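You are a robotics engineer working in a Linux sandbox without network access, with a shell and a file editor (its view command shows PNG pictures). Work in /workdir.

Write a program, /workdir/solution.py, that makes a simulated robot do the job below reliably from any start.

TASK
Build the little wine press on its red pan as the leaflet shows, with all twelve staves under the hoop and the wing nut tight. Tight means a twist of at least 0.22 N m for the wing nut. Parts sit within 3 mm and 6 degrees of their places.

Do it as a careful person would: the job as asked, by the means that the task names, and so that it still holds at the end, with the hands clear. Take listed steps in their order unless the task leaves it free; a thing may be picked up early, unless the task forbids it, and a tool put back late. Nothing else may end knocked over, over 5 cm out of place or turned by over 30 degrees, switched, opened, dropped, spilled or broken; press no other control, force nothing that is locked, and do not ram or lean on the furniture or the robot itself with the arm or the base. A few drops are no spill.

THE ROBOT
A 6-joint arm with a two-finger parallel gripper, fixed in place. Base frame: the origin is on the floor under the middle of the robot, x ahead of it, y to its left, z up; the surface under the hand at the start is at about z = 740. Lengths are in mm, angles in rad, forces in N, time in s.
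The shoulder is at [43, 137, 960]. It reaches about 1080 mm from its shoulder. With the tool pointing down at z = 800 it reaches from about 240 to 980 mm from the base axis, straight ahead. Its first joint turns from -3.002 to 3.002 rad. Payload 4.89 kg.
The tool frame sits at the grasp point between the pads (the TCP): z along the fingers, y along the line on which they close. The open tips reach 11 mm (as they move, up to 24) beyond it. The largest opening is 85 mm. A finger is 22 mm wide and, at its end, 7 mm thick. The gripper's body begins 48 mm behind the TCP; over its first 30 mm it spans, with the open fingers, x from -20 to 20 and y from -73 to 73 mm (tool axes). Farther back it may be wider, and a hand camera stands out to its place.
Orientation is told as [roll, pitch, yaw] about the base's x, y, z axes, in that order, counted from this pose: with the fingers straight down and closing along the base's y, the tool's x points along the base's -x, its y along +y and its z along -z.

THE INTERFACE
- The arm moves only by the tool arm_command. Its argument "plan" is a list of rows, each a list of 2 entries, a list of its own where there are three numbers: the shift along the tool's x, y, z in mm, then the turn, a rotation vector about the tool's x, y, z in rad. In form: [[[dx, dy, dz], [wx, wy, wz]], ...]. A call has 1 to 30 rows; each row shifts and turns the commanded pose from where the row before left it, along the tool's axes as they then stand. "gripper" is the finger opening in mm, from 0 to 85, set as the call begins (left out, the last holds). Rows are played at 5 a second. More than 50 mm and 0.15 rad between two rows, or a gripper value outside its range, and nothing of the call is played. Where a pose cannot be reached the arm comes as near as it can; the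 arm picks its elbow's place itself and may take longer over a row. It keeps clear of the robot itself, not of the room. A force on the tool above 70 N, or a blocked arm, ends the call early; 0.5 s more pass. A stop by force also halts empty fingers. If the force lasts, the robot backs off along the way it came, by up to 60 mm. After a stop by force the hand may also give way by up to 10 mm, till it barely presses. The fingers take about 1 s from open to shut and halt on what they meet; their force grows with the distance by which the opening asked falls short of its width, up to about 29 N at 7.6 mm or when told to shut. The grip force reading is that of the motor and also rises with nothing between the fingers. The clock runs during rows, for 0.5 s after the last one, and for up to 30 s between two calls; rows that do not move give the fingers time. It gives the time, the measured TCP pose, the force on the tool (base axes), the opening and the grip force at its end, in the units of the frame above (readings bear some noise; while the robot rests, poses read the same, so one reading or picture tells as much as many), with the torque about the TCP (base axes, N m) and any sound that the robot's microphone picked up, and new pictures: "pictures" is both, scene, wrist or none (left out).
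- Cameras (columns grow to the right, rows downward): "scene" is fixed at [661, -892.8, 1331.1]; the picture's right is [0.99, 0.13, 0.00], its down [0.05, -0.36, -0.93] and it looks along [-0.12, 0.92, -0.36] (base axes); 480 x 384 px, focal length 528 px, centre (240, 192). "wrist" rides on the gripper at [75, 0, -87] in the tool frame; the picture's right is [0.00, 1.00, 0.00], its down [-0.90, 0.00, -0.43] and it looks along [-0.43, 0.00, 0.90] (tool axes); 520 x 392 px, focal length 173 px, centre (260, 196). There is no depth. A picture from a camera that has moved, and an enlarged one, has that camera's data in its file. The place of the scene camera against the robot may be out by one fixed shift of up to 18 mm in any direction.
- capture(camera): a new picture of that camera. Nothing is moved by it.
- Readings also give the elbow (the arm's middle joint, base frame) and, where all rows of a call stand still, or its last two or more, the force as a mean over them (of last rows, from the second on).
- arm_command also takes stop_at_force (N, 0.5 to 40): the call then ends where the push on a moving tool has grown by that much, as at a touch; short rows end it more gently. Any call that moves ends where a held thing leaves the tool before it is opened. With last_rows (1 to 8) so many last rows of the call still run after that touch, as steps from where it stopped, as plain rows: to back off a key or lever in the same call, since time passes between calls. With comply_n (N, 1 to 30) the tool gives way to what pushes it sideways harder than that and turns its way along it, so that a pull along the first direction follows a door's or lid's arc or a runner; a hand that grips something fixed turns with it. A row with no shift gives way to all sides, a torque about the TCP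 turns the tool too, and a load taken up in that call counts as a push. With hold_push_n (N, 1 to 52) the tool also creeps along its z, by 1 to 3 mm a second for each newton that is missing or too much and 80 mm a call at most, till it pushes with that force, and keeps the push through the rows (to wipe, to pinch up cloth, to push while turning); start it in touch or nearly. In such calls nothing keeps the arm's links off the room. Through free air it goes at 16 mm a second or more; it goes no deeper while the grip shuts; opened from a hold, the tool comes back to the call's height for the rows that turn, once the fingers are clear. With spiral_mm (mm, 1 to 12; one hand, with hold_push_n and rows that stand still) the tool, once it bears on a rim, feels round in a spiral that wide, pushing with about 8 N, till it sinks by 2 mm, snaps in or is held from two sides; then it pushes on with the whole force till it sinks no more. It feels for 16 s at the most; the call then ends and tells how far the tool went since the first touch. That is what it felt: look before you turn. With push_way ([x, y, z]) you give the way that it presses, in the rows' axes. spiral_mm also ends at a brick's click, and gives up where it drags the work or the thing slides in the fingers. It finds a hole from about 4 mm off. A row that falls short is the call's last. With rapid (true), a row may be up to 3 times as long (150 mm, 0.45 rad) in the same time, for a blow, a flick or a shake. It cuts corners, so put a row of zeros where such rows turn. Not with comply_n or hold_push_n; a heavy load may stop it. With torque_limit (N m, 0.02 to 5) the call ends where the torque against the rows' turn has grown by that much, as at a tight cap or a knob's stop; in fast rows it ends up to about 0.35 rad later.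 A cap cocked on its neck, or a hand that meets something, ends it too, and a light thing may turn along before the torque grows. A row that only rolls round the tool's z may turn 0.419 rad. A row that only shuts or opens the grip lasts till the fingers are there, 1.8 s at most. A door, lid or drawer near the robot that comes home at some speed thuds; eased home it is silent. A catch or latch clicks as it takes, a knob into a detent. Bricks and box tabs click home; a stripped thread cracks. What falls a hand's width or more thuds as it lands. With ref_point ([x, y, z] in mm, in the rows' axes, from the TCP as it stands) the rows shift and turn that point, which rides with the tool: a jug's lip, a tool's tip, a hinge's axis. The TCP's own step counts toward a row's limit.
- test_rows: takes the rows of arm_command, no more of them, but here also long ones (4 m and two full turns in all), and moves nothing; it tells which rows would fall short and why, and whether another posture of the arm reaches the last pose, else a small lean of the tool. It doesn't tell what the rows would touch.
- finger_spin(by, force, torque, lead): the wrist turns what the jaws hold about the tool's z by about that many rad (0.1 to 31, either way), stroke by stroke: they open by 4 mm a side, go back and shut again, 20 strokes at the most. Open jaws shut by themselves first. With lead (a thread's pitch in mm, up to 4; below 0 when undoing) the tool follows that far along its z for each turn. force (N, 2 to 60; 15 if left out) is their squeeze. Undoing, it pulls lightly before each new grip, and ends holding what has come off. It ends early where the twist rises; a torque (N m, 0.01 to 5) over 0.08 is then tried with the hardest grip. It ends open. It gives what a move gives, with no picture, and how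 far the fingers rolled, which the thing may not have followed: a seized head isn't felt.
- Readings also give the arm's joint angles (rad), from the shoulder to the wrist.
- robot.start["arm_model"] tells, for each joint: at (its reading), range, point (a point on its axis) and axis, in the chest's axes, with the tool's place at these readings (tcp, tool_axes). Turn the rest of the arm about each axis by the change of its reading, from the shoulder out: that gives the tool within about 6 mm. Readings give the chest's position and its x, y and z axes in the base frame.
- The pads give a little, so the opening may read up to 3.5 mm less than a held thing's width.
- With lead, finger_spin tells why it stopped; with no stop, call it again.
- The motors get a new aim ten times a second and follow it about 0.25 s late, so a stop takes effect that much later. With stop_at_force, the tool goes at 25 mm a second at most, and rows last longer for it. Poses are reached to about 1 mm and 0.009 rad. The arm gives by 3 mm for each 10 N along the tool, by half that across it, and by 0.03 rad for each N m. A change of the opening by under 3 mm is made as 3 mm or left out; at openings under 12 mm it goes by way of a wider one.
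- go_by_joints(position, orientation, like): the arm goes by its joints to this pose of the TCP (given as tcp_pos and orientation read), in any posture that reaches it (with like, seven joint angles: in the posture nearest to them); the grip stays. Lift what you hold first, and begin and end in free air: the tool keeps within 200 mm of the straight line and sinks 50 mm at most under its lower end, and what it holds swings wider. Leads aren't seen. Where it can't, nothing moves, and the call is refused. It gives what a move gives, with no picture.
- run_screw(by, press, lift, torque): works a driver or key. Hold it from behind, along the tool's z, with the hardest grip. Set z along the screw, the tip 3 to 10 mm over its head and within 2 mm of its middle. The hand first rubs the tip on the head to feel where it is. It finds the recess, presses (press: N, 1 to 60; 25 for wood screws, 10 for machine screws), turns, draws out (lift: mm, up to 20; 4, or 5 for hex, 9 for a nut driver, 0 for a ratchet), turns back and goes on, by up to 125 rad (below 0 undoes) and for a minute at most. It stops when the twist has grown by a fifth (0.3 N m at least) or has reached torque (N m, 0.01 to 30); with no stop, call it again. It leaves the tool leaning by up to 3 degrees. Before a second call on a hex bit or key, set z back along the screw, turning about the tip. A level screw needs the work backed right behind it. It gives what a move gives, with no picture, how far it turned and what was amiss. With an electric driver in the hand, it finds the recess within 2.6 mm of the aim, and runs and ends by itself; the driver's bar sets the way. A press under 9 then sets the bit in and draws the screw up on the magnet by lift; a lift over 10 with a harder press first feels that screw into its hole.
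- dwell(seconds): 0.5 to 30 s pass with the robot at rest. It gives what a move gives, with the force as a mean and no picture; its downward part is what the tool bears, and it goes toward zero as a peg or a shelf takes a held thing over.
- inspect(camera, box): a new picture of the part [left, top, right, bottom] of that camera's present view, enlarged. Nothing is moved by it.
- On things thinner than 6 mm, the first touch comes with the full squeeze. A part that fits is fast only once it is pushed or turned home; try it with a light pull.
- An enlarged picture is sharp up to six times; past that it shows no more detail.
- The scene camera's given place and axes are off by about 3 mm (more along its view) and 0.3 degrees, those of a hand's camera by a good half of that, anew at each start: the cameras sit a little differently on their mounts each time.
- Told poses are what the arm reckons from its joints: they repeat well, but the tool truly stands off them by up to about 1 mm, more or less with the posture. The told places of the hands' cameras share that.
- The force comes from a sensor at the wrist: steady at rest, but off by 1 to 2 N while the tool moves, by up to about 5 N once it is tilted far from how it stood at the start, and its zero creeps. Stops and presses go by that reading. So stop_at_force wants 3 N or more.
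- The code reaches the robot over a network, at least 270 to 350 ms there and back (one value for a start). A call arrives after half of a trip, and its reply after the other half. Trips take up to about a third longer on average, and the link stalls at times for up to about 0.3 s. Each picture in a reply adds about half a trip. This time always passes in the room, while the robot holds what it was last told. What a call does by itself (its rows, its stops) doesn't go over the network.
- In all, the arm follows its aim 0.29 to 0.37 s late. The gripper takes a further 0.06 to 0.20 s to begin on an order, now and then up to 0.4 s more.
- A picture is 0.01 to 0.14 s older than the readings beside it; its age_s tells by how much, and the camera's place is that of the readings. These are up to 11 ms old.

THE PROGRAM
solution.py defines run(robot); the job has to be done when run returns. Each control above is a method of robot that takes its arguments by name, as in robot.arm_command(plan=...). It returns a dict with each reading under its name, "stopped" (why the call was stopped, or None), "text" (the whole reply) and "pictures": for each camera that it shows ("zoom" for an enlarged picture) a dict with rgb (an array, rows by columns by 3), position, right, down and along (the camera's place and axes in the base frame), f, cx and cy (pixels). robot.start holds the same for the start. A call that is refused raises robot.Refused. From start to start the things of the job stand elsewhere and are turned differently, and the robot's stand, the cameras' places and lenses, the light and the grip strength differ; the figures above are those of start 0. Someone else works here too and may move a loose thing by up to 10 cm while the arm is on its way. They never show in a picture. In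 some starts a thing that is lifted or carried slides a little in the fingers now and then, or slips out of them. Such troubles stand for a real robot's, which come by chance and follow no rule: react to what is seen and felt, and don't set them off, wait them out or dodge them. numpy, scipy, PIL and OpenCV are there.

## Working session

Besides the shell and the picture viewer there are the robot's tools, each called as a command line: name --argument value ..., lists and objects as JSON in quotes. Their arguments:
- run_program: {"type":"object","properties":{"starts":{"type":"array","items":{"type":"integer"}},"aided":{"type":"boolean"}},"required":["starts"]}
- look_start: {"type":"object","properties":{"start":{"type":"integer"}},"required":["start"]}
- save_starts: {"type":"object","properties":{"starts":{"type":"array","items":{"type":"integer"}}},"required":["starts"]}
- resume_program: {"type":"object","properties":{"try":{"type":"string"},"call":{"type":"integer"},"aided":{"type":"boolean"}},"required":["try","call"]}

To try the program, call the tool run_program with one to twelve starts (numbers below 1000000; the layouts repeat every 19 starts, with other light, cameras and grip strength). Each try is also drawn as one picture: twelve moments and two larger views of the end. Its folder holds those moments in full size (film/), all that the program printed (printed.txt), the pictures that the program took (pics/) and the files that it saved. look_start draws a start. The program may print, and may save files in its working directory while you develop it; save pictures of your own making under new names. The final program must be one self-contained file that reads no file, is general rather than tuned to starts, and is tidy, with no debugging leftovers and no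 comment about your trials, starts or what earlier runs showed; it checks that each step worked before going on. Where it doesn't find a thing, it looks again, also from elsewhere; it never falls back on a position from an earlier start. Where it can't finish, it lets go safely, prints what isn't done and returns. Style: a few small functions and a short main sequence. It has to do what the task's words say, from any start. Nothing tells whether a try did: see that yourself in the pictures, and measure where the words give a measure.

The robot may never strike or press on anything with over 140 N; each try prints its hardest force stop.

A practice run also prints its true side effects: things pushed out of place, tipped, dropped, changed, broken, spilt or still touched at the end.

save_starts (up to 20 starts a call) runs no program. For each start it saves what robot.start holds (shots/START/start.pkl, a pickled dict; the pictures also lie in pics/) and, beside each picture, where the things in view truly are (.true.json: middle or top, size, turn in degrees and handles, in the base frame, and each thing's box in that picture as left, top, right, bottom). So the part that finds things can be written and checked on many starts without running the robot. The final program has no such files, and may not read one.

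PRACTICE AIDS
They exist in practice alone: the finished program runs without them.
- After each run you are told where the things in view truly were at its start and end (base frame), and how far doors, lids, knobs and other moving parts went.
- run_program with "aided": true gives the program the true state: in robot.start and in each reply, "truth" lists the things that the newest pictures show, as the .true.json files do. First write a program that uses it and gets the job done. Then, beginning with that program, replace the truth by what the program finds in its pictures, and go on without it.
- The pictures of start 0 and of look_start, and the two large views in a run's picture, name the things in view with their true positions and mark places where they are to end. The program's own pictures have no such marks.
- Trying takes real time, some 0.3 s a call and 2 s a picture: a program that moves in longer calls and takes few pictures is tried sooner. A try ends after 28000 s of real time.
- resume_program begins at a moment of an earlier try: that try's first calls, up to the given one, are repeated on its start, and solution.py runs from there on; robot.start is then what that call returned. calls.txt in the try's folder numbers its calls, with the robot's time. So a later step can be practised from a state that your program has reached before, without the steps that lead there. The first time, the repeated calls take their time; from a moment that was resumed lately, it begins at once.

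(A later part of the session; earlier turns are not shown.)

View /workdir/tmp/a.png

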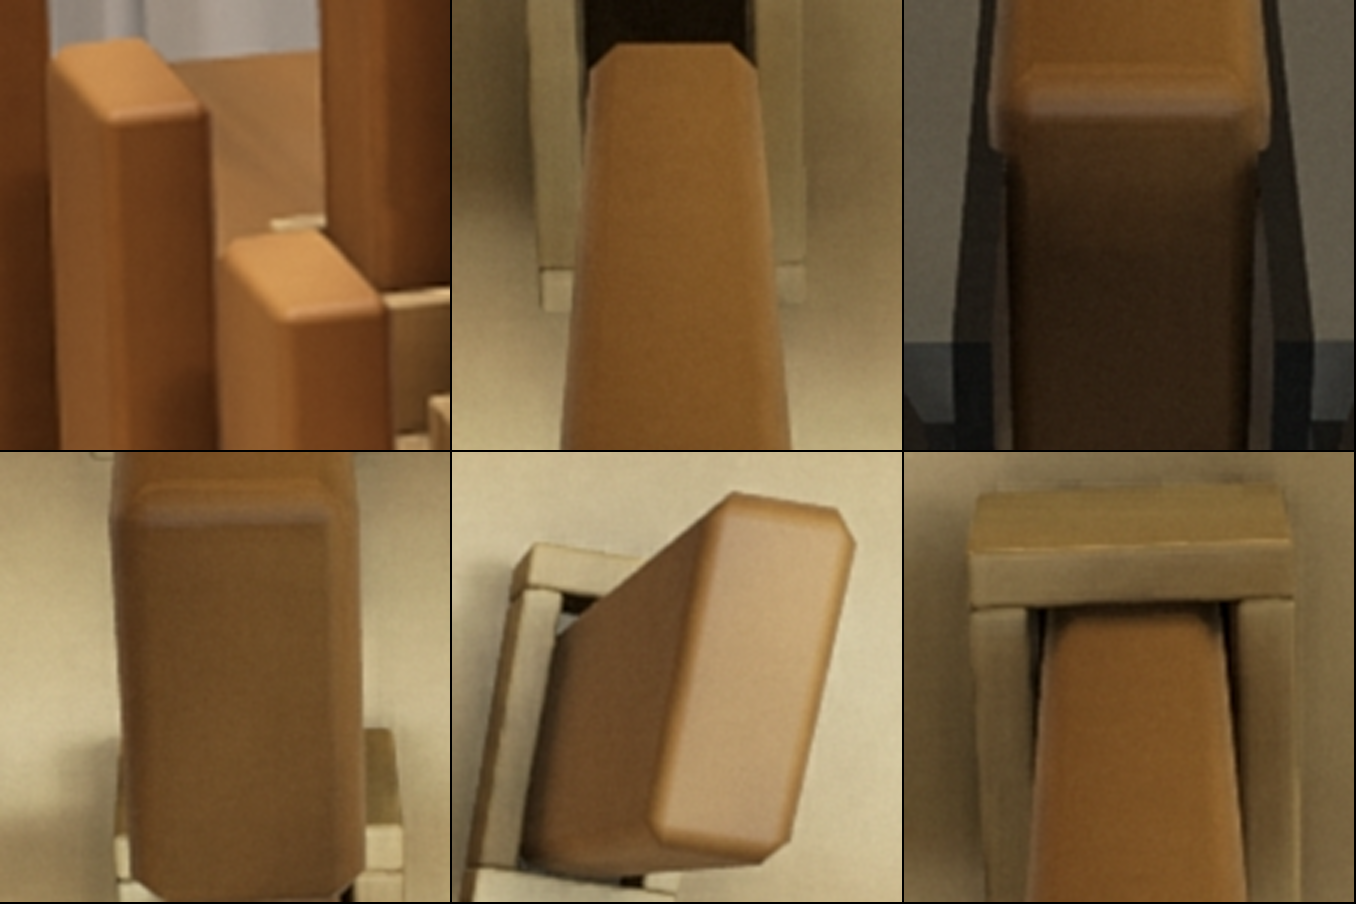

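```bash
cd /workdir; wc -l src/*.py dev/*.py; cat src/a_geo.py src/b_parts.py
```

```text
  180 src/a_geo.py
  114 src/b_parts.py
  143 src/c_fit.py
   67 src/d_find.py
  159 src/e_arm.py
   56 src/f_pan.py
   96 src/g_bench.py
   68 src/h_plan.py
  139 src/i_work.py
   51 dev/base0.py
   29 dev/dims.py
   38 dev/lib.py
   15 dev/mont.py
   13 dev/t_survey.py
   37 dev/viz.py
   18 dev/x_a.py
   13 dev/x_survey.py
 1236 total
"""Builds the little wine press: half-moon boards, blocks, plate, staves, hoop, washer, wing nut.

Every part is found by matching a model of its edges to pictures of the hand's camera. A grasp is
chosen that is in reach and clear of the other things both where the part lies and where it goes;
a part that lies wrongly is first stood upright. Lengths are in mm, poses are 4 x 4 matrices.
"""
import functools
import itertools

import cv2
import numpy as np
from scipy import ndimage
from scipy.spatial.transform import Rotation

UP = np.array([0.0, 0.0, 1.0])


class Stuck(Exception):
    """The job cannot go on."""


# ---------------------------------------------------------------- poses

def pose(shift=(0, 0, 0), turn=(0, 0, 0)):
    """A pose from a shift and a rotation vector."""
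    T = np.eye(4)
    T[:3, :3] = cv2.Rodrigues(np.array(turn, float))[0]
    T[:3, 3] = shift
    return T


def flat(x, y, z, yaw=0.0):
    return pose((x, y, z), (0, 0, yaw))


def inv(T):
    return np.linalg.inv(T)


def apply(T, points):
    return np.asarray(points, float) @ T[:3, :3].T + T[:3, 3]


def moved(T, shift=(0, 0, 0), turn=(0, 0, 0)):
    """T shifted, and turned about its own origin, along the base's axes."""
    out = pose(T[:3, 3] + shift, turn)
    out[:3, :3] = out[:3, :3] @ T[:3, :3]
    return out


def turn_of(T):
    return Rotation.from_matrix(T[:3, :3]).as_rotvec()


def yaw_of(T):
    return np.arctan2(T[1, 0], T[0, 0])


def norm(v):
    return np.linalg.norm(v, axis=-1)


def unit(v):
    return v / np.maximum(norm(v), 1e-9)[..., None]


def angle(a, b):
    return np.arccos(np.clip(unit(a) @ unit(b), -1, 1))


def wrap(a):
    return (a + np.pi) % (2 * np.pi) - np.pi


# ---------------------------------------------------------------- shapes

def circle(radius, corners=36, phase=0.0):
    a = phase + np.arange(corners) * 2 * np.pi / corners
    return radius * np.c_[np.cos(a), np.sin(a)]


def rect(x0, x1, y0, y1):
    return np.array([[x0, y0], [x1, y0], [x1, y1], [x0, y1]], float)


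def at_height(outline, z):
    return np.c_[outline, np.full(len(outline), float(z))]


class Solid:
    """A convex prism over an outline; it may taper upward, have a round bore, and have rounded edges."""

    def __init__(self, outline, z0, z1, taper=1.0, bore=0.0, rounding=0.0):
        self.low, self.high = at_height(outline, z0), at_height(outline * taper, z1)
        self.bore, self.rounding = bore, rounding
        sides = unit(np.cross(np.roll(self.low, -1, 0) - self.low, self.high - self.low))
        self.normals = np.vstack([sides, UP, -UP])
        self.offsets = np.r_[np.sum(sides * self.low, 1), z1, -z0]

    def edges(self):
        """Each edge as its two ends and the normals of the faces that meet in it."""
        n = len(self.low)
        for i in range(n):
            j, side = (i + 1) % n, self.normals[i]
            yield self.low[i], self.low[j], side, -UP
            yield self.high[i], self.high[j], side, UP
            yield self.low[j], self.high[j], side, self.normals[j]
        if self.bore:
            yield from loop_edges(at_height(circle(self.bore, 24), self.high[0, 2]), UP)
            yield from loop_edges(at_height(circle(self.bore, 24), self.low[0, 2]), -UP)

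    def holds(self, points):
        inside = np.all(points @ self.normals.T < self.offsets, -1)
        return inside & (norm(points[..., :2]) >= self.bore)

    def hides(self, points, eye):
        """Which points the solid hides from the eye."""
        way = eye - points
        room, rate = self.offsets - 0.4 - points @ self.normals.T, way @ self.normals.T
        t = room / np.where(np.abs(rate) < 1e-9, 1e-9, rate)
        enter, leave = np.where(rate < 0, t, 0).max(1), np.where(rate >= 0, t, 1).min(1)
        hidden = np.maximum(enter, 0) < np.minimum(leave, 1)
        if self.bore:
            widest = np.maximum(*(norm((points + way * s[:, None])[:, :2]) for s in (enter, leave)))
            hidden &= widest > self.bore + 0.4
        return hidden


def box(x0, x1, y0, y1, z0, z1, rounding=0.0):
    return Solid(rect(x0, x1, y0, y1), z0, z1, rounding=rounding)


def loop_edges(corners, normal):
    for a, b in zip(corners, np.roll(corners, -1, 0)):
        yield a, b, normal, normal


class Shape:
    """Solids and lines drawn on level faces, with points spread along all their edges."""

    def __init__(self, solids, lines=(), step=2.5):
        self.solids = solids
        edges = [(*e, s.rounding) for s in solids for e in s.edges()] + [(*e, 0) for c in lines for e in loop_edges(c, UP)]
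        samples = []
        for a, b, first, second, rounding in edges:
            length = norm(b - a) - 2 * rounding
            count = max(1, int(round(length / step)))
            for t in rounding + length * (np.arange(count) + 0.5) / count:
                samples.append([a + unit(b - a) * t, unit(b - a), first, second, [rounding] * 3])
        samples = np.array(samples)
        points, first, second = samples[:, 0], samples[:, 2], samples[:, 3]
        bend = np.sum(first * second, 1)
        filled = sum(self.holds(points + 0.2 * (i * first + j * second)) for i in (-1, 1) for j in (-1, 1))
        keep = (bend > 0.9) | (filled % 2 == 1)
        self.points, self.tangents, self.first, self.second, self.rounding = samples[keep].transpose(1, 0, 2)
        self.sharp = ((bend < 0.9) | (bend > 0.99999))[keep]
        self.low, self.high = self.points.min(0), self.points.max(0)
        self.middle, self.radius = (self.low + self.high) / 2, norm(self.high - self.low) / 2

    def holds(self, points):
        return np.any([s.holds(points) for s in self.solids], 0)

    def hides(self, points, eye):
        return np.any([s.hides(points, eye) for s in self.solids], 0)

    def outline(self, eye):
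        """Indices of the edge points that show from the eye."""
        first, second = (np.sum(n * (eye - self.points), 1) > 0 for n in (self.first, self.second))
        shown = np.flatnonzero(np.where(self.sharp, first | second, first != second))
        return shown[~self.hides(self.points[shown], eye)]

    def seen_from(self, eye, shown):
        """Where these edge points appear, given the rounding, and how surely."""
        points, first, second = self.points[shown], self.first[shown], self.second[shown]
        across = unit(np.cross(self.tangents[shown], eye - points))
        across *= np.sign(np.sum(across * (first + second), 1))[:, None]
        crease = np.minimum(*(np.sum(n * (eye - points), 1) for n in (first, second)))[:, None] > 0
        rounding = self.rounding[shown]
        return (points + rounding * (np.where(crease, unit(first + second), across) - first - second),
                1 / (1 + 2 * rounding[:, :1] * crease))


# ---------------------------------------------------------------- the kit

FLOOR, POCKET_TOP, SPINDLE_TOP, POCKET_RADIUS = 35.0, 50.0, 141.0, 60.0
BOARD_THICKNESS = 10.0


def pan_shape():
    walls = [at_height(circle(r / np.cos(np.pi / 12), 12, np.pi / 12), POCKET_TOP) for r in (50.7, 69.75)]
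    pocket = at_height(rect(POCKET_RADIUS - 6.6, POCKET_RADIUS + 6.6, -12.6, 12.6), POCKET_TOP)
    pockets = [apply(flat(0, 0, 0, k * np.pi / 6), pocket) for k in range(12)]
    spindle = [Solid(circle(6, 24), FLOOR, SPINDLE_TOP - 1), Solid(circle(6, 24), SPINDLE_TOP - 1, SPINDLE_TOP, 5 / 6)]
    return Shape(spindle, walls + pockets + [at_height(circle(95.5, 72), POCKET_TOP - 0.5)])


def moon_shape():
    start = np.arcsin(8 / 49)
    a = np.linspace(start, np.pi - start, 21)
    ear = np.array([[8.1, 3], [48.9, 3], [49 * np.cos(start), 8], [8.1, 8]])
    return Shape([Solid(49 * np.c_[np.cos(a), np.sin(a)], 0, 14), Solid(ear, 0, 14), Solid((ear * [-1, 1])[::-1], 0, 14),
                  box(-35.8, 35.8, 16.3, 32, 14, 27.8), box(-16.7, 16.7, 16.3, 32, 27.8, 31.8)])


PAN = pan_shape()
PAN_BODY = Shape([Solid(circle(97), 0, POCKET_TOP), Solid(circle(6), POCKET_TOP, SPINDLE_TOP), box(-6, 6, -128, -95, 0, 40)], step=9)
RIB_AND_SPOUT = Shape([box(-4.5, 4.5, -125, -98, 30, 36)], [at_height(rect(s, s + 38, -1.5, 1.5), FLOOR + 7) for s in (-47, 9)])
BOARD = Shape([box(-158, 158, -134, 134, 0, BOARD_THICKNESS)], step=4)
SOCKET = Shape([box(-11.5, 11.5, -17.5, 17.5, -42.5, -26.5)])
RACK_PLACES = [(x, y) for x in (-4, 61, 126) for y in (-97.5, -32.5, 32.5, 97.5)]
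RACK = Shape([box(x - 6, x + 6, y - 12, y + 12, 26, 95) for x, y in RACK_PLACES], step=6)


def fingertip(gap):
    """How far the tips reach beyond the TCP at this opening."""
    return np.sqrt(57.5 ** 2 - (gap / 2 - 5.5) ** 2) - 33.3


class Grip:
    """The tool's pose in a part's frame, the width that it closes on, and how little it is liked."""

    def __init__(self, tool, width, cost):
        self.tool, self.width, self.cost = tool, width, cost


def grips(point, across, width, bite, leans, cost=0.0):
    """Grips from above that close along `across`, lean about that line, and reach `bite` mm below the point."""
    found = []
    for side, lean in itertools.product((1, -1), np.radians(leans)):
        y = side * np.array(across, float)
        T = pose(point)
        T[:3, :3] = np.c_[np.cross(y, -UP), y, -UP]
        T = T @ pose(turn=(0, lean, 0)) @ pose((0, 0, bite - fingertip(width) - 11 * abs(np.sin(lean)) * (abs(lean) < 0.6)))
        found.append(Grip(T, width, cost + abs(lean)))
    return found


class Kind:
    """A sort of part.

    `tint` tests its colour, given as red, green and blue over the table's; `twins` are the turns that leave it
    alike; `rests` are the ways it can lie other than upright, as a tip about x after a turn about z, in degrees.
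    """

    def __init__(self, name, shape, tint, twins, grips, rests):
        self.name, self.shape, self.tint, self.twins = name, shape, tint, twins
        self.grips = sorted(grips, key=lambda grip: grip.cost)
        self.rests = [pose(turn=(tip, 0, 0)) @ flat(0, 0, 0, turn) for tip, turn in np.radians([(0, 0), *rests])]

    def lying(self, grounds, rests=None):
        """All the poses in which the part can lie on these grounds, with its middle over the origin."""
        poses = []
        for rest in self.rests[:rests]:
            alike = sum((rest @ twin @ inv(rest))[2, 2] > 0.99 for twin in self.twins)
            size = norm(apply(rest, self.shape.points - self.shape.middle)[:, :2]).max()
            yaws = np.arange(0, 2 * np.pi / alike, 6 / size) if alike < 12 else [0]
            poses += [T for ground in grounds for T in resting(self.shape, rest, ground, yaws)]
        return poses


def spins(count):
    return [flat(0, 0, 0, 2 * np.pi * k / count) for k in range(count)]


def both(first, second):
    return [a @ b for a in first for b in second]


X, Y = (1, 0, 0), (0, 1, 0)
OVER = [np.eye(4), pose(turn=(np.pi, 0, 0))]
LEANS = (0, 8, -8, 16, -16, 24, -24, 32, -32)
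STEEP = (40, -40, 50, -50, 58, -58, 66, -66)

MOON = Kind("half-moon board", moon_shape(), lambda r, g, b: g < 1.15, spins(1),
            grips((0, 25.5, 22), X, 72, 5, LEANS)
            + [g for x in (-24, 24) for g in grips((x, 24.2, 22), Y, 16, 5, LEANS, cost=0.5)],
            [(90, 0), (145, 0), (210, 0)])
BLOCK = Kind("pale block", Shape([box(-9, 9, -33, 33, -9, 9)]), lambda r, g, b: g > 1.03,
             both(OVER, [pose(turn=(0, k * np.pi / 2, 0)) for k in range(4)]),
             grips((0, 0, 0), Y, 66, 5, LEANS)
             + [g for y in (0, 12, 24) for g in grips((0, y, 0), X, 18, 3, LEANS, cost=0.5)],
             [(90, 0)])
PLATE = Kind("red plate", Shape([Solid(circle(37.8, 48), 0, 7, bore=6.7), Solid(circle(15), 7, 21, bore=6.7)]),
             lambda r, g, b: r > 1.1 * g, spins(24), grips((0, 0, 14), Y, 30, 5, LEANS), [(150, 0)])
STAVE = Kind("oak stave", Shape([box(-6, 6, -12, 12, -42.5, 42.5)]), lambda r, g, b: True, both(OVER, spins(2)),
             grips((0, 0, 34), X, 12, 12, LEANS + STEEP) + grips((0, 0, 34), Y, 24, 7, LEANS + STEEP, cost=0.3),
             [(90, 90), (90, 0)])
HOOP = Kind("hoop", Shape([Solid(circle(74.9, 72), 0, 16.5, 71.4 / 74.9, bore=53)]), lambda r, g, b: r < 0.95 * min(b, 1),
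            spins(24), grips((0, 63.5, 10), Y, 21, 7, LEANS), [(180, 0)])
WASHER = Kind("brass washer", Shape([Solid(circle(16), -4.5, 4.5, bore=6.7)], step=1.5), lambda r, g, b: True,
              both(OVER, spins(24)), grips((0, 0, 0), Y, 32, 2.5, LEANS), [(90, 0)])
NUT = Kind("wing nut", Shape([Solid(circle(13), 0, 26, bore=6.5), box(12, 28.8, -4.2, 4.2, 11.8, 31.7),
                              box(-28.8, -12, -4.2, 4.2, 11.8, 31.7)], step=1.5), lambda r, g, b: r < 0.95 * min(b, 1),
           spins(2), grips((0, 0, 22), X, 58, 8, LEANS + STEEP), [(90, 16), (90, -16), (180, 0)])
```

```bash
cd /workdir; cat src/c_fit.py src/d_find.py
```

```text
# ---------------------------------------------------------------- fitting models to pictures

class View:
    """A picture of the hand's camera, with the pose of the camera and the things that block its sight."""

    def __init__(self, picture, mount, hand=None):
        self.told = np.eye(4)
        axes = np.array([picture[k] for k in ("right", "down", "along")], float).T
        self.told[:3, :3] = Rotation.from_matrix(axes).as_matrix()
        self.told[:3, 3] = picture["position"]
        self.camera = self.told @ mount
        self.f, self.centre = picture["f"], np.array([picture["cx"], picture["cy"]]) - 0.5
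        self.image = cv2.GaussianBlur(np.float32(picture["rgb"]), (0, 0), 0.8)
        self.blockers = [hand] if hand else []
        self.open = np.ones(self.image.shape[:2], np.float32)
        for solid in hand[0].solids if hand else []:
            corners = self.project(apply(hand[1], np.vstack([solid.low, solid.high])))[0]
            cv2.fillConvexPoly(self.open, cv2.convexHull(np.int32(np.clip(corners, -2e4, 2e4))), 0)

    def project(self, points):
        """Pixels and depths of points."""
        local = (points - self.camera[:3, 3]) @ self.camera[:3, :3]
        depth = np.maximum(local[..., 2], 1.0)
        return self.centre + self.f * local[..., :2] / depth[..., None], depth

    def covers(self, pixels, border=2):
        return np.all((pixels > border) & (pixels < np.array(self.image.shape[1::-1]) - 1 - border), -1)

    def colours(self, pixels, image=None):
        x, y = np.float32(pixels[..., 0]), np.float32(pixels[..., 1])
        return cv2.remap(self.image if image is None else image, x, y, cv2.INTER_LINEAR, borderMode=cv2.BORDER_REPLICATE)

    def shows(self, points, blockers=()):
        """Which points lie in the picture with nothing known in front of them."""
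        seen, eye = self.covers(self.project(points)[0], 4), self.camera[:3, 3]
        for shape, T in [*self.blockers, *blockers]:
            way, to_middle = unit(points - eye), apply(T, shape.middle) - eye
            near = np.flatnonzero(seen & (norm(np.cross(way, to_middle)) < shape.radius + 2))
            if len(near):
                back = inv(T)
                seen[near] = ~shape.hides(apply(back, points[near]), apply(back, eye))
        return seen


def visible_edges(shape, T, view, blockers):
    shown = shape.outline(apply(inv(T), view.camera[:3, 3]))
    return shown[view.shows(apply(T, shape.points[shown]), blockers)]


def edge_peaks(points, tangents, view, reach):
    """Looks across each model edge for picture edges: the way across, and their offsets (mm) and strengths."""
    pixels, depth = view.project(points)
    along = unit(view.project(points + tangents)[0] - pixels)
    across, scale = along[:, ::-1] * [1, -1], (view.f / depth)[:, None]
    stride, spacing = np.maximum(0.5, reach * scale / 14), np.maximum(1.2, 0.5 * scale)
    steps = np.arange(-16, 17) * stride
    line = pixels[:, None] + steps[..., None] * across[:, None]
    strips = [view.colours(line + (k * spacing * along)[:, None]) for k in (-2, -1, 0, 1, 2)]
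    profile = np.mean(strips, 0)
    slope = norm(profile[:, 2:] - profile[:, :-2]) / (2 * stride)
    skew = norm(np.mean(strips[:2], 0) - np.mean(strips[3:], 0))[:, 1:-1] / (3 * spacing)
    contrast = (np.maximum(slope - skew, 0) / (norm(profile[:, 1:-1]) + 60))[:, 1:-1]
    strength = contrast ** 2 / (contrast ** 2 + 0.008 ** 2) * np.clip(1 + 0.1 * np.log(contrast / 0.06 + 1e-3), 0, 1)
    strength *= (slope[:, 1:-1] >= slope[:, 2:]) & (slope[:, 1:-1] >= slope[:, :-2])
    best = np.argsort(-strength, 1)[:, :4]
    a, b, c = (np.take_along_axis(slope, best + k, 1) for k in range(3))
    offsets = (best - 14 + np.clip((a - c) / np.minimum(2 * (a - 2 * b + c), -1e-6), -0.5, 0.5)) * stride
    return across, offsets / scale, np.take_along_axis(strength, best, 1)


def edge_rows(shape, T, view, blockers, reach, frame):
    """How each edge moves with a small move of the frame or of the camera, what lies near it, and a pixel's size."""
    shown = visible_edges(shape, T, view, blockers)
    if len(shown) < 5:
        return None
    points, sure = shape.seen_from(apply(inv(T), view.camera[:3, 3]), shown)
    points = apply(T, points)
    across, offsets, strengths = edge_peaks(points, shape.tangents[shown] @ T[:3, :3].T, view, reach)
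    local = apply(inv(view.camera), points)
    push = np.c_[across, -np.sum(across * local[:, :2], 1) / local[:, 2]]
    framed = push @ view.camera[:3, :3].T @ frame[:3, :3]
    rows = np.c_[framed, np.cross(apply(inv(frame), points), framed), -push, -np.cross(local, push)]
    return rows * sure, offsets * sure, strengths, local[:, 2:] / view.f


def best_step(rows, offsets, strengths, pixel, spread, drift, steps, width):
    """Refines the trial steps by weighted least squares. Gives the best, and the share of the edges that it matches."""
    prior, products = np.diag(1 / spread ** 2), (rows[:, :, None] * rows[:, None]).reshape(len(rows), -1)
    for slack in np.geomspace(width, 0.4, 7):
        miss = offsets - (steps @ rows.T)[..., None]
        belief = strengths * np.exp(-0.5 * (miss / np.maximum(slack, 0.6 * pixel)) ** 2)
        weight = belief / (belief.sum(-1, keepdims=True) + 0.3)
        pull = np.sum(weight * miss, -1) @ rows - (drift + steps) @ prior
        steps = steps + np.linalg.solve((weight.sum(-1) @ products).reshape(-1, *prior.shape) + prior, pull[..., None])[..., 0]
    matched = belief.max(-1).sum(-1)
    best = np.argmax(matched - np.sum(((drift + steps) / spread) ** 2, 1))
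    return steps[best], matched[best] / (len(rows) + 5)


FREE = (30, 30, 30, 0.7, 0.7, 0.7)
UPRIGHT = (30, 30, 3, 1e-4, 1e-4, 0.7)
LEVEL = (30, 30, 0.05, 1e-4, 1e-4, 0.7)
FIXED = (1e-5,) * 6
SEAT = (2, 2, 3, 0.004, 0.004, 0.004)


def fit(shape, T, views, blockers=(), spread=FREE, reach=5.0, trials=24, frame=None):
    """Moves the shape onto the edges in the pictures. Gives its pose and the share of its edges that match.

    `spread` tells how far it may shift and turn, along the axes of `frame` or else about its middle; six more
    values let the camera's seat on the hand move too.
    """
    frame = pose(apply(T, shape.middle)) if frame is None else frame
    spread, drift, share = np.array(spread, float), np.zeros(len(spread)), 0.0
    scatter = np.minimum(spread, 0.4 * reach * np.resize(np.repeat([1, 1 / shape.radius], 3), len(spread)))
    steps = np.random.default_rng(0).normal(size=(trials, len(spread))) * scatter * (np.arange(trials) > 0)[:, None]
    for reach in (reach, min(reach, 2.5), min(reach, 1.5)):
        found = [edges for edges in (edge_rows(shape, T, view, blockers, reach, frame) for view in views) if edges]
        if not found:
            return T, 0.0
        rows, *peaks = (np.concatenate(part) for part in zip(*found))
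        step, share = best_step(rows[:, :len(spread)], *peaks, spread, drift, steps, max(0.4, reach / 4))
        T, drift, steps = frame @ pose(step[:3], step[3:6]) @ inv(frame) @ T, drift + step, steps[:1]
        frame = frame @ pose(step[:3])
        for view in views if len(step) > 6 else ():
            view.camera = view.camera @ pose(step[6:9], step[9:])
    return T, share


def colour_of(shape, T, views, blockers=()):
    """The median colour of the shape's faces, just inside their edges."""
    found = [np.zeros((0, 3))]
    for view in views:
        shown = visible_edges(shape, T, view, blockers)
        points, first, second = (a[shown[shape.sharp[shown]]] for a in (shape.points, shape.first, shape.second))
        way = unit(apply(inv(T), view.camera[:3, 3]) - points)
        inner = np.vstack([(points - 3 * b)[(np.sum(a * way, 1) > 0.4) & (np.sum(a * b, 1) < 0.9)]
                           for a, b in ((first, second), (second, first))])
        if len(inner):
            found.append(view.colours(view.project(apply(T, inner))[0][None])[0])
    return np.median(np.vstack(found), 0) if len(found) > 1 else np.zeros(3)


# ---------------------------------------------------------------- searching for things

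class EdgeMap:
    """The edges that several pictures agree on, in level layers over a patch of the table."""

    def __init__(self, views, low, high, cell):
        self.views, self.low, self.cell, self.layers = views, np.array(low, float), cell, {}
        x, y = (np.arange(a, b, cell) for a, b in zip(low, high))
        self.grid = np.stack(np.meshgrid(x, y), -1)
        self.pitch = 2 * cell

    def layer(self, level):
        """Edge directions at one height, as complex numbers of twice the angle and of size 0 to 1."""
        if level not in self.layers:
            points = np.dstack([self.grid, np.full(self.grid.shape[:2], level * self.pitch)])
            total, count = 0.0, 0.0
            for view in self.views:
                pixels = view.project(points)[0]
                seen = view.covers(pixels) & (view.colours(pixels, view.open) > 0.5)
                image = np.log(view.colours(pixels) + 25)
                gx, gy = (cv2.Sobel(image, cv2.CV_32F, *d, scale=1 / 8) for d in ((1, 0), (0, 1)))
                cos, sin, power = (cv2.GaussianBlur(np.sum(a, 2), (0, 0), 0.7) for a in (gx * gx - gy * gy, 2 * gx * gy, gx * gx + gy * gy))
                strongest = cv2.dilate(power, np.ones((3, 3)))
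                total = total + seen * (cos + 1j * sin) / (0.5 * power + 0.5 * strongest + 0.015 ** 2)
                count = count + seen
            self.layers[level] = np.complex64(total / np.maximum(count, 1.3))
        return self.layers[level]

    def score(self, points, tangents):
        """For each cell, how well these edges match with the origin over it."""
        margin = int(np.abs(points[:, :2]).max() / self.cell) + 2
        rows, columns = self.grid.shape[:2]
        total = np.zeros((rows + 2 * margin, columns + 2 * margin), np.complex64)
        phases = np.complex64(-np.exp(-2j * np.arctan2(tangents[:, 1], tangents[:, 0])))
        for (x, y), z, phase in zip(margin - np.int32(np.round(points[:, :2] / self.cell)), points[:, 2], phases):
            total[y:y + rows, x:x + columns] += self.layer(int(round(z / self.pitch))) * phase
        return total.real[margin:-margin, margin:-margin] / (len(points) + 3)

    def search(self, shape, poses, count):
        """The best places for a shape that takes one of these turns and heights, as (score, pose)."""
        best, which = np.full(self.grid.shape[:2], -1.0), np.zeros(self.grid.shape[:2], int)
        for k, T in enumerate(poses):
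            score = self.score(*top_edges(shape, T))
            which[score > best] = k
            best = np.maximum(best, score)
        peaks = np.argwhere(best == ndimage.maximum_filter(best, int(14 / self.cell) | 1))
        peaks = sorted(map(tuple, peaks), key=lambda cell: -best[cell])[:count]
        return [(best[cell], moved(poses[which[cell]], (*self.grid[cell], 0))) for cell in peaks]


def top_edges(shape, T, most=70):
    """Points and directions of the edges that show from straight above."""
    up = T[2, :3]
    shown = shape.outline(shape.middle + 1e4 * up)
    facing = np.maximum(shape.first[shown] @ up, shape.second[shown] @ up) > 0.3
    shown = shown[(facing | ~shape.sharp[shown]) & (np.abs(shape.tangents[shown] @ up) < 0.6)]
    shown = shown[np.unique(np.linspace(0, len(shown) - 1, most).astype(int))]
    return apply(T, shape.points[shown]), shape.tangents[shown] @ T[:3, :3].T


def resting(shape, rest, ground, yaws):
    """Poses with the shape's middle over the origin, lying in this way on the ground."""
    middle = apply(rest, shape.middle)
    lying = moved(rest, (-middle[0], -middle[1], ground - apply(rest, shape.points)[:, 2].min()))
    return [flat(0, 0, 0, yaw) @ lying for yaw in yaws]
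```

```bash
cd /workdir; cat src/e_arm.py src/f_pan.py
```

```text
# ---------------------------------------------------------------- the arm

DOWN = np.diag([-1.0, 1.0, -1.0, 1.0])
CAMERA = np.array([75.0, 0.0, -87.0])
OPEN = 85.0


def hand_boxes(gap):
    """The hand as boxes (x0, x1, y0, y1, z0, z1) in the tool frame; the last three lie behind the camera's sight."""
    tip, y = fingertip(gap), gap / 2
    finger = [(-11, 11, y, y + 7.5, tip - 38, tip), (-8, 8, y, y + 13, tip - 38, tip - 8),
              (-14, 14, y + 1, y + 22, tip - 50, tip - 36), (-20, 20, y + 1, y + 32, -70, tip - 44)]
    mirrored = [(x0, x1, -y1, -y0, z0, z1) for x0, x1, y0, y1, z0, z1 in finger]
    return np.array(finger + mirrored + [(-20, 20, -73, 73, -80, -48), (-64, 38, -75, 75, -125, -78),
                                         (-43, 43, -43, 43, -240, -100), (38, 100, -16, 16, -130, -79)], float)


@functools.lru_cache(None)
def hand_shape(gap):
    return Shape([box(*b) for b in hand_boxes(gap)[:-3]], step=50)


class Reach:
    """Where the arm's joints stand for a pose of the tool, with the elbow up."""

    def __init__(self, start):
        model = start["arm_model"]
        points, side = np.array(model["point"]) + start["chest position"], np.array(model["axis"][1])
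        self.shoulder = points[0]
        self.upper, self.fore = (norm(np.cross(points[b] - points[a], side)) for a, b in ((1, 3), (3, 4)))
        self.offset = (points[5] - points[0]) @ side
        self.wrist = abs((points[6] - points[5]) @ np.array(model["axis"][5]))
        self.tool = (np.array(model["tcp"]) + start["chest position"] - points[5]) @ np.array(model["tool_axes"][2])

    def wrist_axes(self, position, way):
        """The wrist's middle, the direction of the elbow's axis, and that of the wrist's second axis."""
        middle = position - self.tool * way
        x, y = (middle - self.shoulder)[:2]
        heading = np.arctan2(y, x) - np.arcsin(min(1.0, self.offset / np.hypot(x, y)))
        side = np.array([-np.sin(heading), np.cos(heading), 0])
        return middle, side, unit(np.cross(way, side))

    def span(self, position, way):
        middle, side, axis = self.wrist_axes(position, way)
        return middle - self.wrist * axis - self.offset * side - self.shoulder

    def roll(self, T):
        axis = self.wrist_axes(T[:3, 3], T[:3, 2])[2]
        return np.arctan2(axis @ T[:3, 1], -axis @ T[:3, 0])

    def allows(self, T):
        side = self.wrist_axes(T[:3, 3], T[:3, 2])[1]
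        stretch = norm(self.span(T[:3, 3], T[:3, 2]))
        return 230 < stretch < self.upper + self.fore - 12 and abs(self.roll(T)) < 2.95 and abs(side @ T[:3, 2]) < 0.93

    def leaning(self, position, way):
        """The tool's direction, leaned outward as far as it takes to reach the position."""
        axis = np.cross(-UP, unit((position - self.shoulder) * [1, 1, 0]))
        for _ in range(80):
            if norm(self.span(position, way)) < self.upper + self.fore - 12:
                break
            way = pose(turn=0.01 * axis)[:3, :3] @ way
        return way

    def tool_pose(self, position, way, roll):
        way = self.leaning(position, unit(way))
        x = -self.wrist_axes(position, way)[2]
        T = pose(position)
        T[:3, :3] = np.c_[x, np.cross(way, x), way]
        return T @ flat(0, 0, 0, roll)

    def links(self, T):
        """Middles of balls of 65 mm radius that hold the wrist and the forearm."""
        middle, side, axis = self.wrist_axes(T[:3, 3], T[:3, 2])
        span = self.span(T[:3, 3], T[:3, 2])
        along = (self.upper ** 2 - self.fore ** 2 + span @ span) / (2 * norm(span))
        elbow = unit(span) * along + np.cross(unit(span), side) * np.sqrt(max(0.0, self.upper ** 2 - along ** 2))
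        bend = middle - self.wrist * axis
        forearm = self.shoulder + np.linspace(span, elbow, 6)
        return np.vstack([middle, (middle + bend) / 2, bend, (bend + forearm[0]) / 2, forearm])

    def between(self, A, B, step=35.0):
        """Poses on the straight way from A to B, the last one included, starting and ending softly."""
        rolls = self.roll(A), self.roll(B)
        size = max(norm(B[:3, 3] - A[:3, 3]) / step, (abs(rolls[1] - rolls[0]) + angle(A[:3, 2], B[:3, 2])) / 0.12)
        weights = np.ones(int(np.ceil(size)) + 1)
        weights[[0, -1]] = 0.5
        shares = np.cumsum(weights) / weights.sum()
        return [self.tool_pose(*((1 - s) * a + s * b for a, b in ((A[:3, 3], B[:3, 3]), (A[:3, 2], B[:3, 2]), rolls)))
                for s in shares]


class Arm:
    """Sends poses as rows, and keeps track of where the tool is and where it is told to be."""

    def __init__(self, robot):
        self.robot, self.reach, self.mount = robot, Reach(robot.start), np.eye(4)
        self.read(robot.start)
        self.aim = self.at
        picture = robot.start["pictures"]["wrist"]
        self.camera = inv(self.at) @ View(picture, self.mount).told
        self.f, self.size = picture["f"], np.array(picture["rgb"].shape[1::-1])

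    def read(self, reply):
        self.reply, self.gap, self.stopped = reply, reply["finger_gap"], reply["stopped"]
        self.at = pose(reply["tcp_pos"], Rotation.from_euler("xyz", reply["orientation"]).as_rotvec()) @ DOWN

    def send(self, poses, **options):
        steps = [inv(a) @ b for a, b in zip([self.aim] + poses, poses)]
        self.read(self.robot.arm_command(plan=[[s[:3, 3].tolist(), turn_of(s).tolist()] for s in steps], **options))
        self.aim = self.at if self.stopped else poses[-1]

    def arrived(self):
        miss = inv(self.aim) @ self.at
        return norm(miss[:3, 3]) < 1.3 and norm(turn_of(miss)) < 0.012

    def follow(self, poses, **options):
        """Goes through the poses; false where the move was stopped."""
        fine, last = [], self.aim
        for T in poses:
            shift, turn = T[:3, 3] - last[:3, 3], turn_of(T @ inv(last))
            count = int(max(norm(shift) / 48, norm(turn) / 0.145)) + 1
            fine += [moved(last, shift * k / count, turn * k / count) for k in range(1, count + 1)]
            last = T
        for rows in np.array_split(fine, (len(fine) + 29) // 30):
            self.send(list(rows), **options)
            if self.stopped:
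                return False
        if not self.arrived():
            print("late", (inv(self.aim) @ self.at)[:3, 3].round(1), turn_of(inv(self.aim) @ self.at).round(3))
            self.send([self.aim] * 2)
        if not self.arrived():
            print("off", (inv(self.aim) @ self.at)[:3, 3].round(1), turn_of(inv(self.aim) @ self.at).round(3))
            self.aim = self.at
        return True

    def line(self, T, step=20.0, **options):
        count = int(norm(T[:3, 3] - self.aim[:3, 3]) / step) + 1
        shift, turn = T[:3, 3] - self.aim[:3, 3], turn_of(T @ inv(self.aim))
        return self.follow([moved(self.aim, shift * k / count, turn * k / count) for k in range(1, count + 1)], **options)

    def jaws(self, gap):
        self.send([self.aim] * 3, gripper=float(np.clip(gap, 0, OPEN)))

    def view(self, picture):
        return View(picture, self.mount, (hand_shape(round(self.gap)), self.at))

    def look(self, points=None, window=None):
        """A picture enlarged round these points, or to this window of the camera's whole view."""
        if window is None:
            local = apply(inv(self.at @ self.camera), points)
            pixels = self.size / 2 + self.f * local[:, :2] / np.maximum(local[:, 2:], 20)
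            middle = np.clip((pixels.min(0) + pixels.max(0)) / 2, 0, self.size)
            half = self.size / 2 * np.clip(np.max((np.ptp(pixels, axis=0) + 6) / self.size), 1 / 6, 1)
            middle = np.clip(middle, half, self.size - half)
            window = [*(middle - half), *(middle + half)]
        return self.view(self.robot.inspect(camera="wrist", box=[int(round(v)) for v in window])["pictures"]["zoom"])


# ---------------------------------------------------------------- the pan, and the camera's seat

TABLE, HIGH = 740.0, 360.0
AHEAD = (110, 0, 410, 226)


def around(arm, radius, azimuth, roll=0.0):
    """A pose high over the table, given round the arm's first joint."""
    x, y = arm.reach.shoulder[:2] + radius * np.array([np.cos(azimuth), np.sin(azimuth)])
    return arm.reach.tool_pose(np.array([x, y, TABLE + HIGH]), -UP, roll)


def azimuth_of(arm, T):
    x, y = (T[:3, 3] - arm.reach.shoulder)[:2]
    return np.arctan2(y, x)


def spot_pan(arm):
    """The pan's pose, but for its twelve like turns, if it shows from where the hand is."""
    whole, below = arm.look(window=(0, 0, *arm.size)), arm.at[:2, 3]
    poses = [flat(0, 0, TABLE, yaw) for yaw in np.radians(range(0, 30, 6))]
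    found = [fit(PAN, T, [whole], spread=LEVEL, reach=12)
             for _, T in EdgeMap([whole], below - 550, below + 550, 3).search(PAN, poses, 8)]
    for T, _ in sorted(found, key=lambda item: -item[1])[:2]:
        T, share = fit(PAN, T, [arm.look(apply(T, PAN.points))], spread=UPRIGHT, reach=10, trials=80)
        print("pan?", T[:3, 3].round(), round(share, 2))
        if share > 0.5:
            return T
    return None


def find_pan(arm):
    """The pan's pose: the origin under the spindle on the table, x along the rib, the spout toward -y."""
    first = azimuth_of(arm, arm.at)
    for offset in (0, 0.6, -0.6, 1.2, -1.2, 1.8, -1.8):
        if offset:
            arm.follow(arm.reach.between(arm.aim, around(arm, 600, first + offset)))
        pan = spot_pan(arm)
        if pan is None:
            continue
        arm.follow(arm.reach.between(arm.aim, around(arm, norm((pan[:3, 3] - arm.reach.shoulder)[:2]), azimuth_of(arm, pan))))
        views, top = [], apply(pan, (0, 0, POCKET_TOP))
        for roll, lean in ((0, 0), (2.4, 0), (1.2, 0.35), (0, 0.4), (-1.2, -0.3), (-2.4, 0)):
            way = arm.reach.tool_pose(top, -UP, roll) @ pose(turn=(0, lean, 0))
            arm.follow(arm.reach.between(arm.aim, way @ pose((-20, 0, -175))))
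            views.append(arm.look(apply(pan, at_height(circle(128), POCKET_TOP))))
        pan, share = fit(PAN, pan, views, spread=UPRIGHT + SEAT, reach=8, trials=60)
        turns = [pan @ turn for turn in spins(12)]
        scores = [fit(RIB_AND_SPOUT, T, views, [(PAN, T)], FIXED, 2, 1)[1] for T in turns]
        print("pan", pan[:3, 3].round(2), round(share, 2), np.sort(scores)[-3:].round(2))
        if share > 0.55:
            arm.mount = inv(views[0].told) @ views[0].camera
            return turns[np.argmax(scores)]
    raise Stuck("the pan was not found")
```

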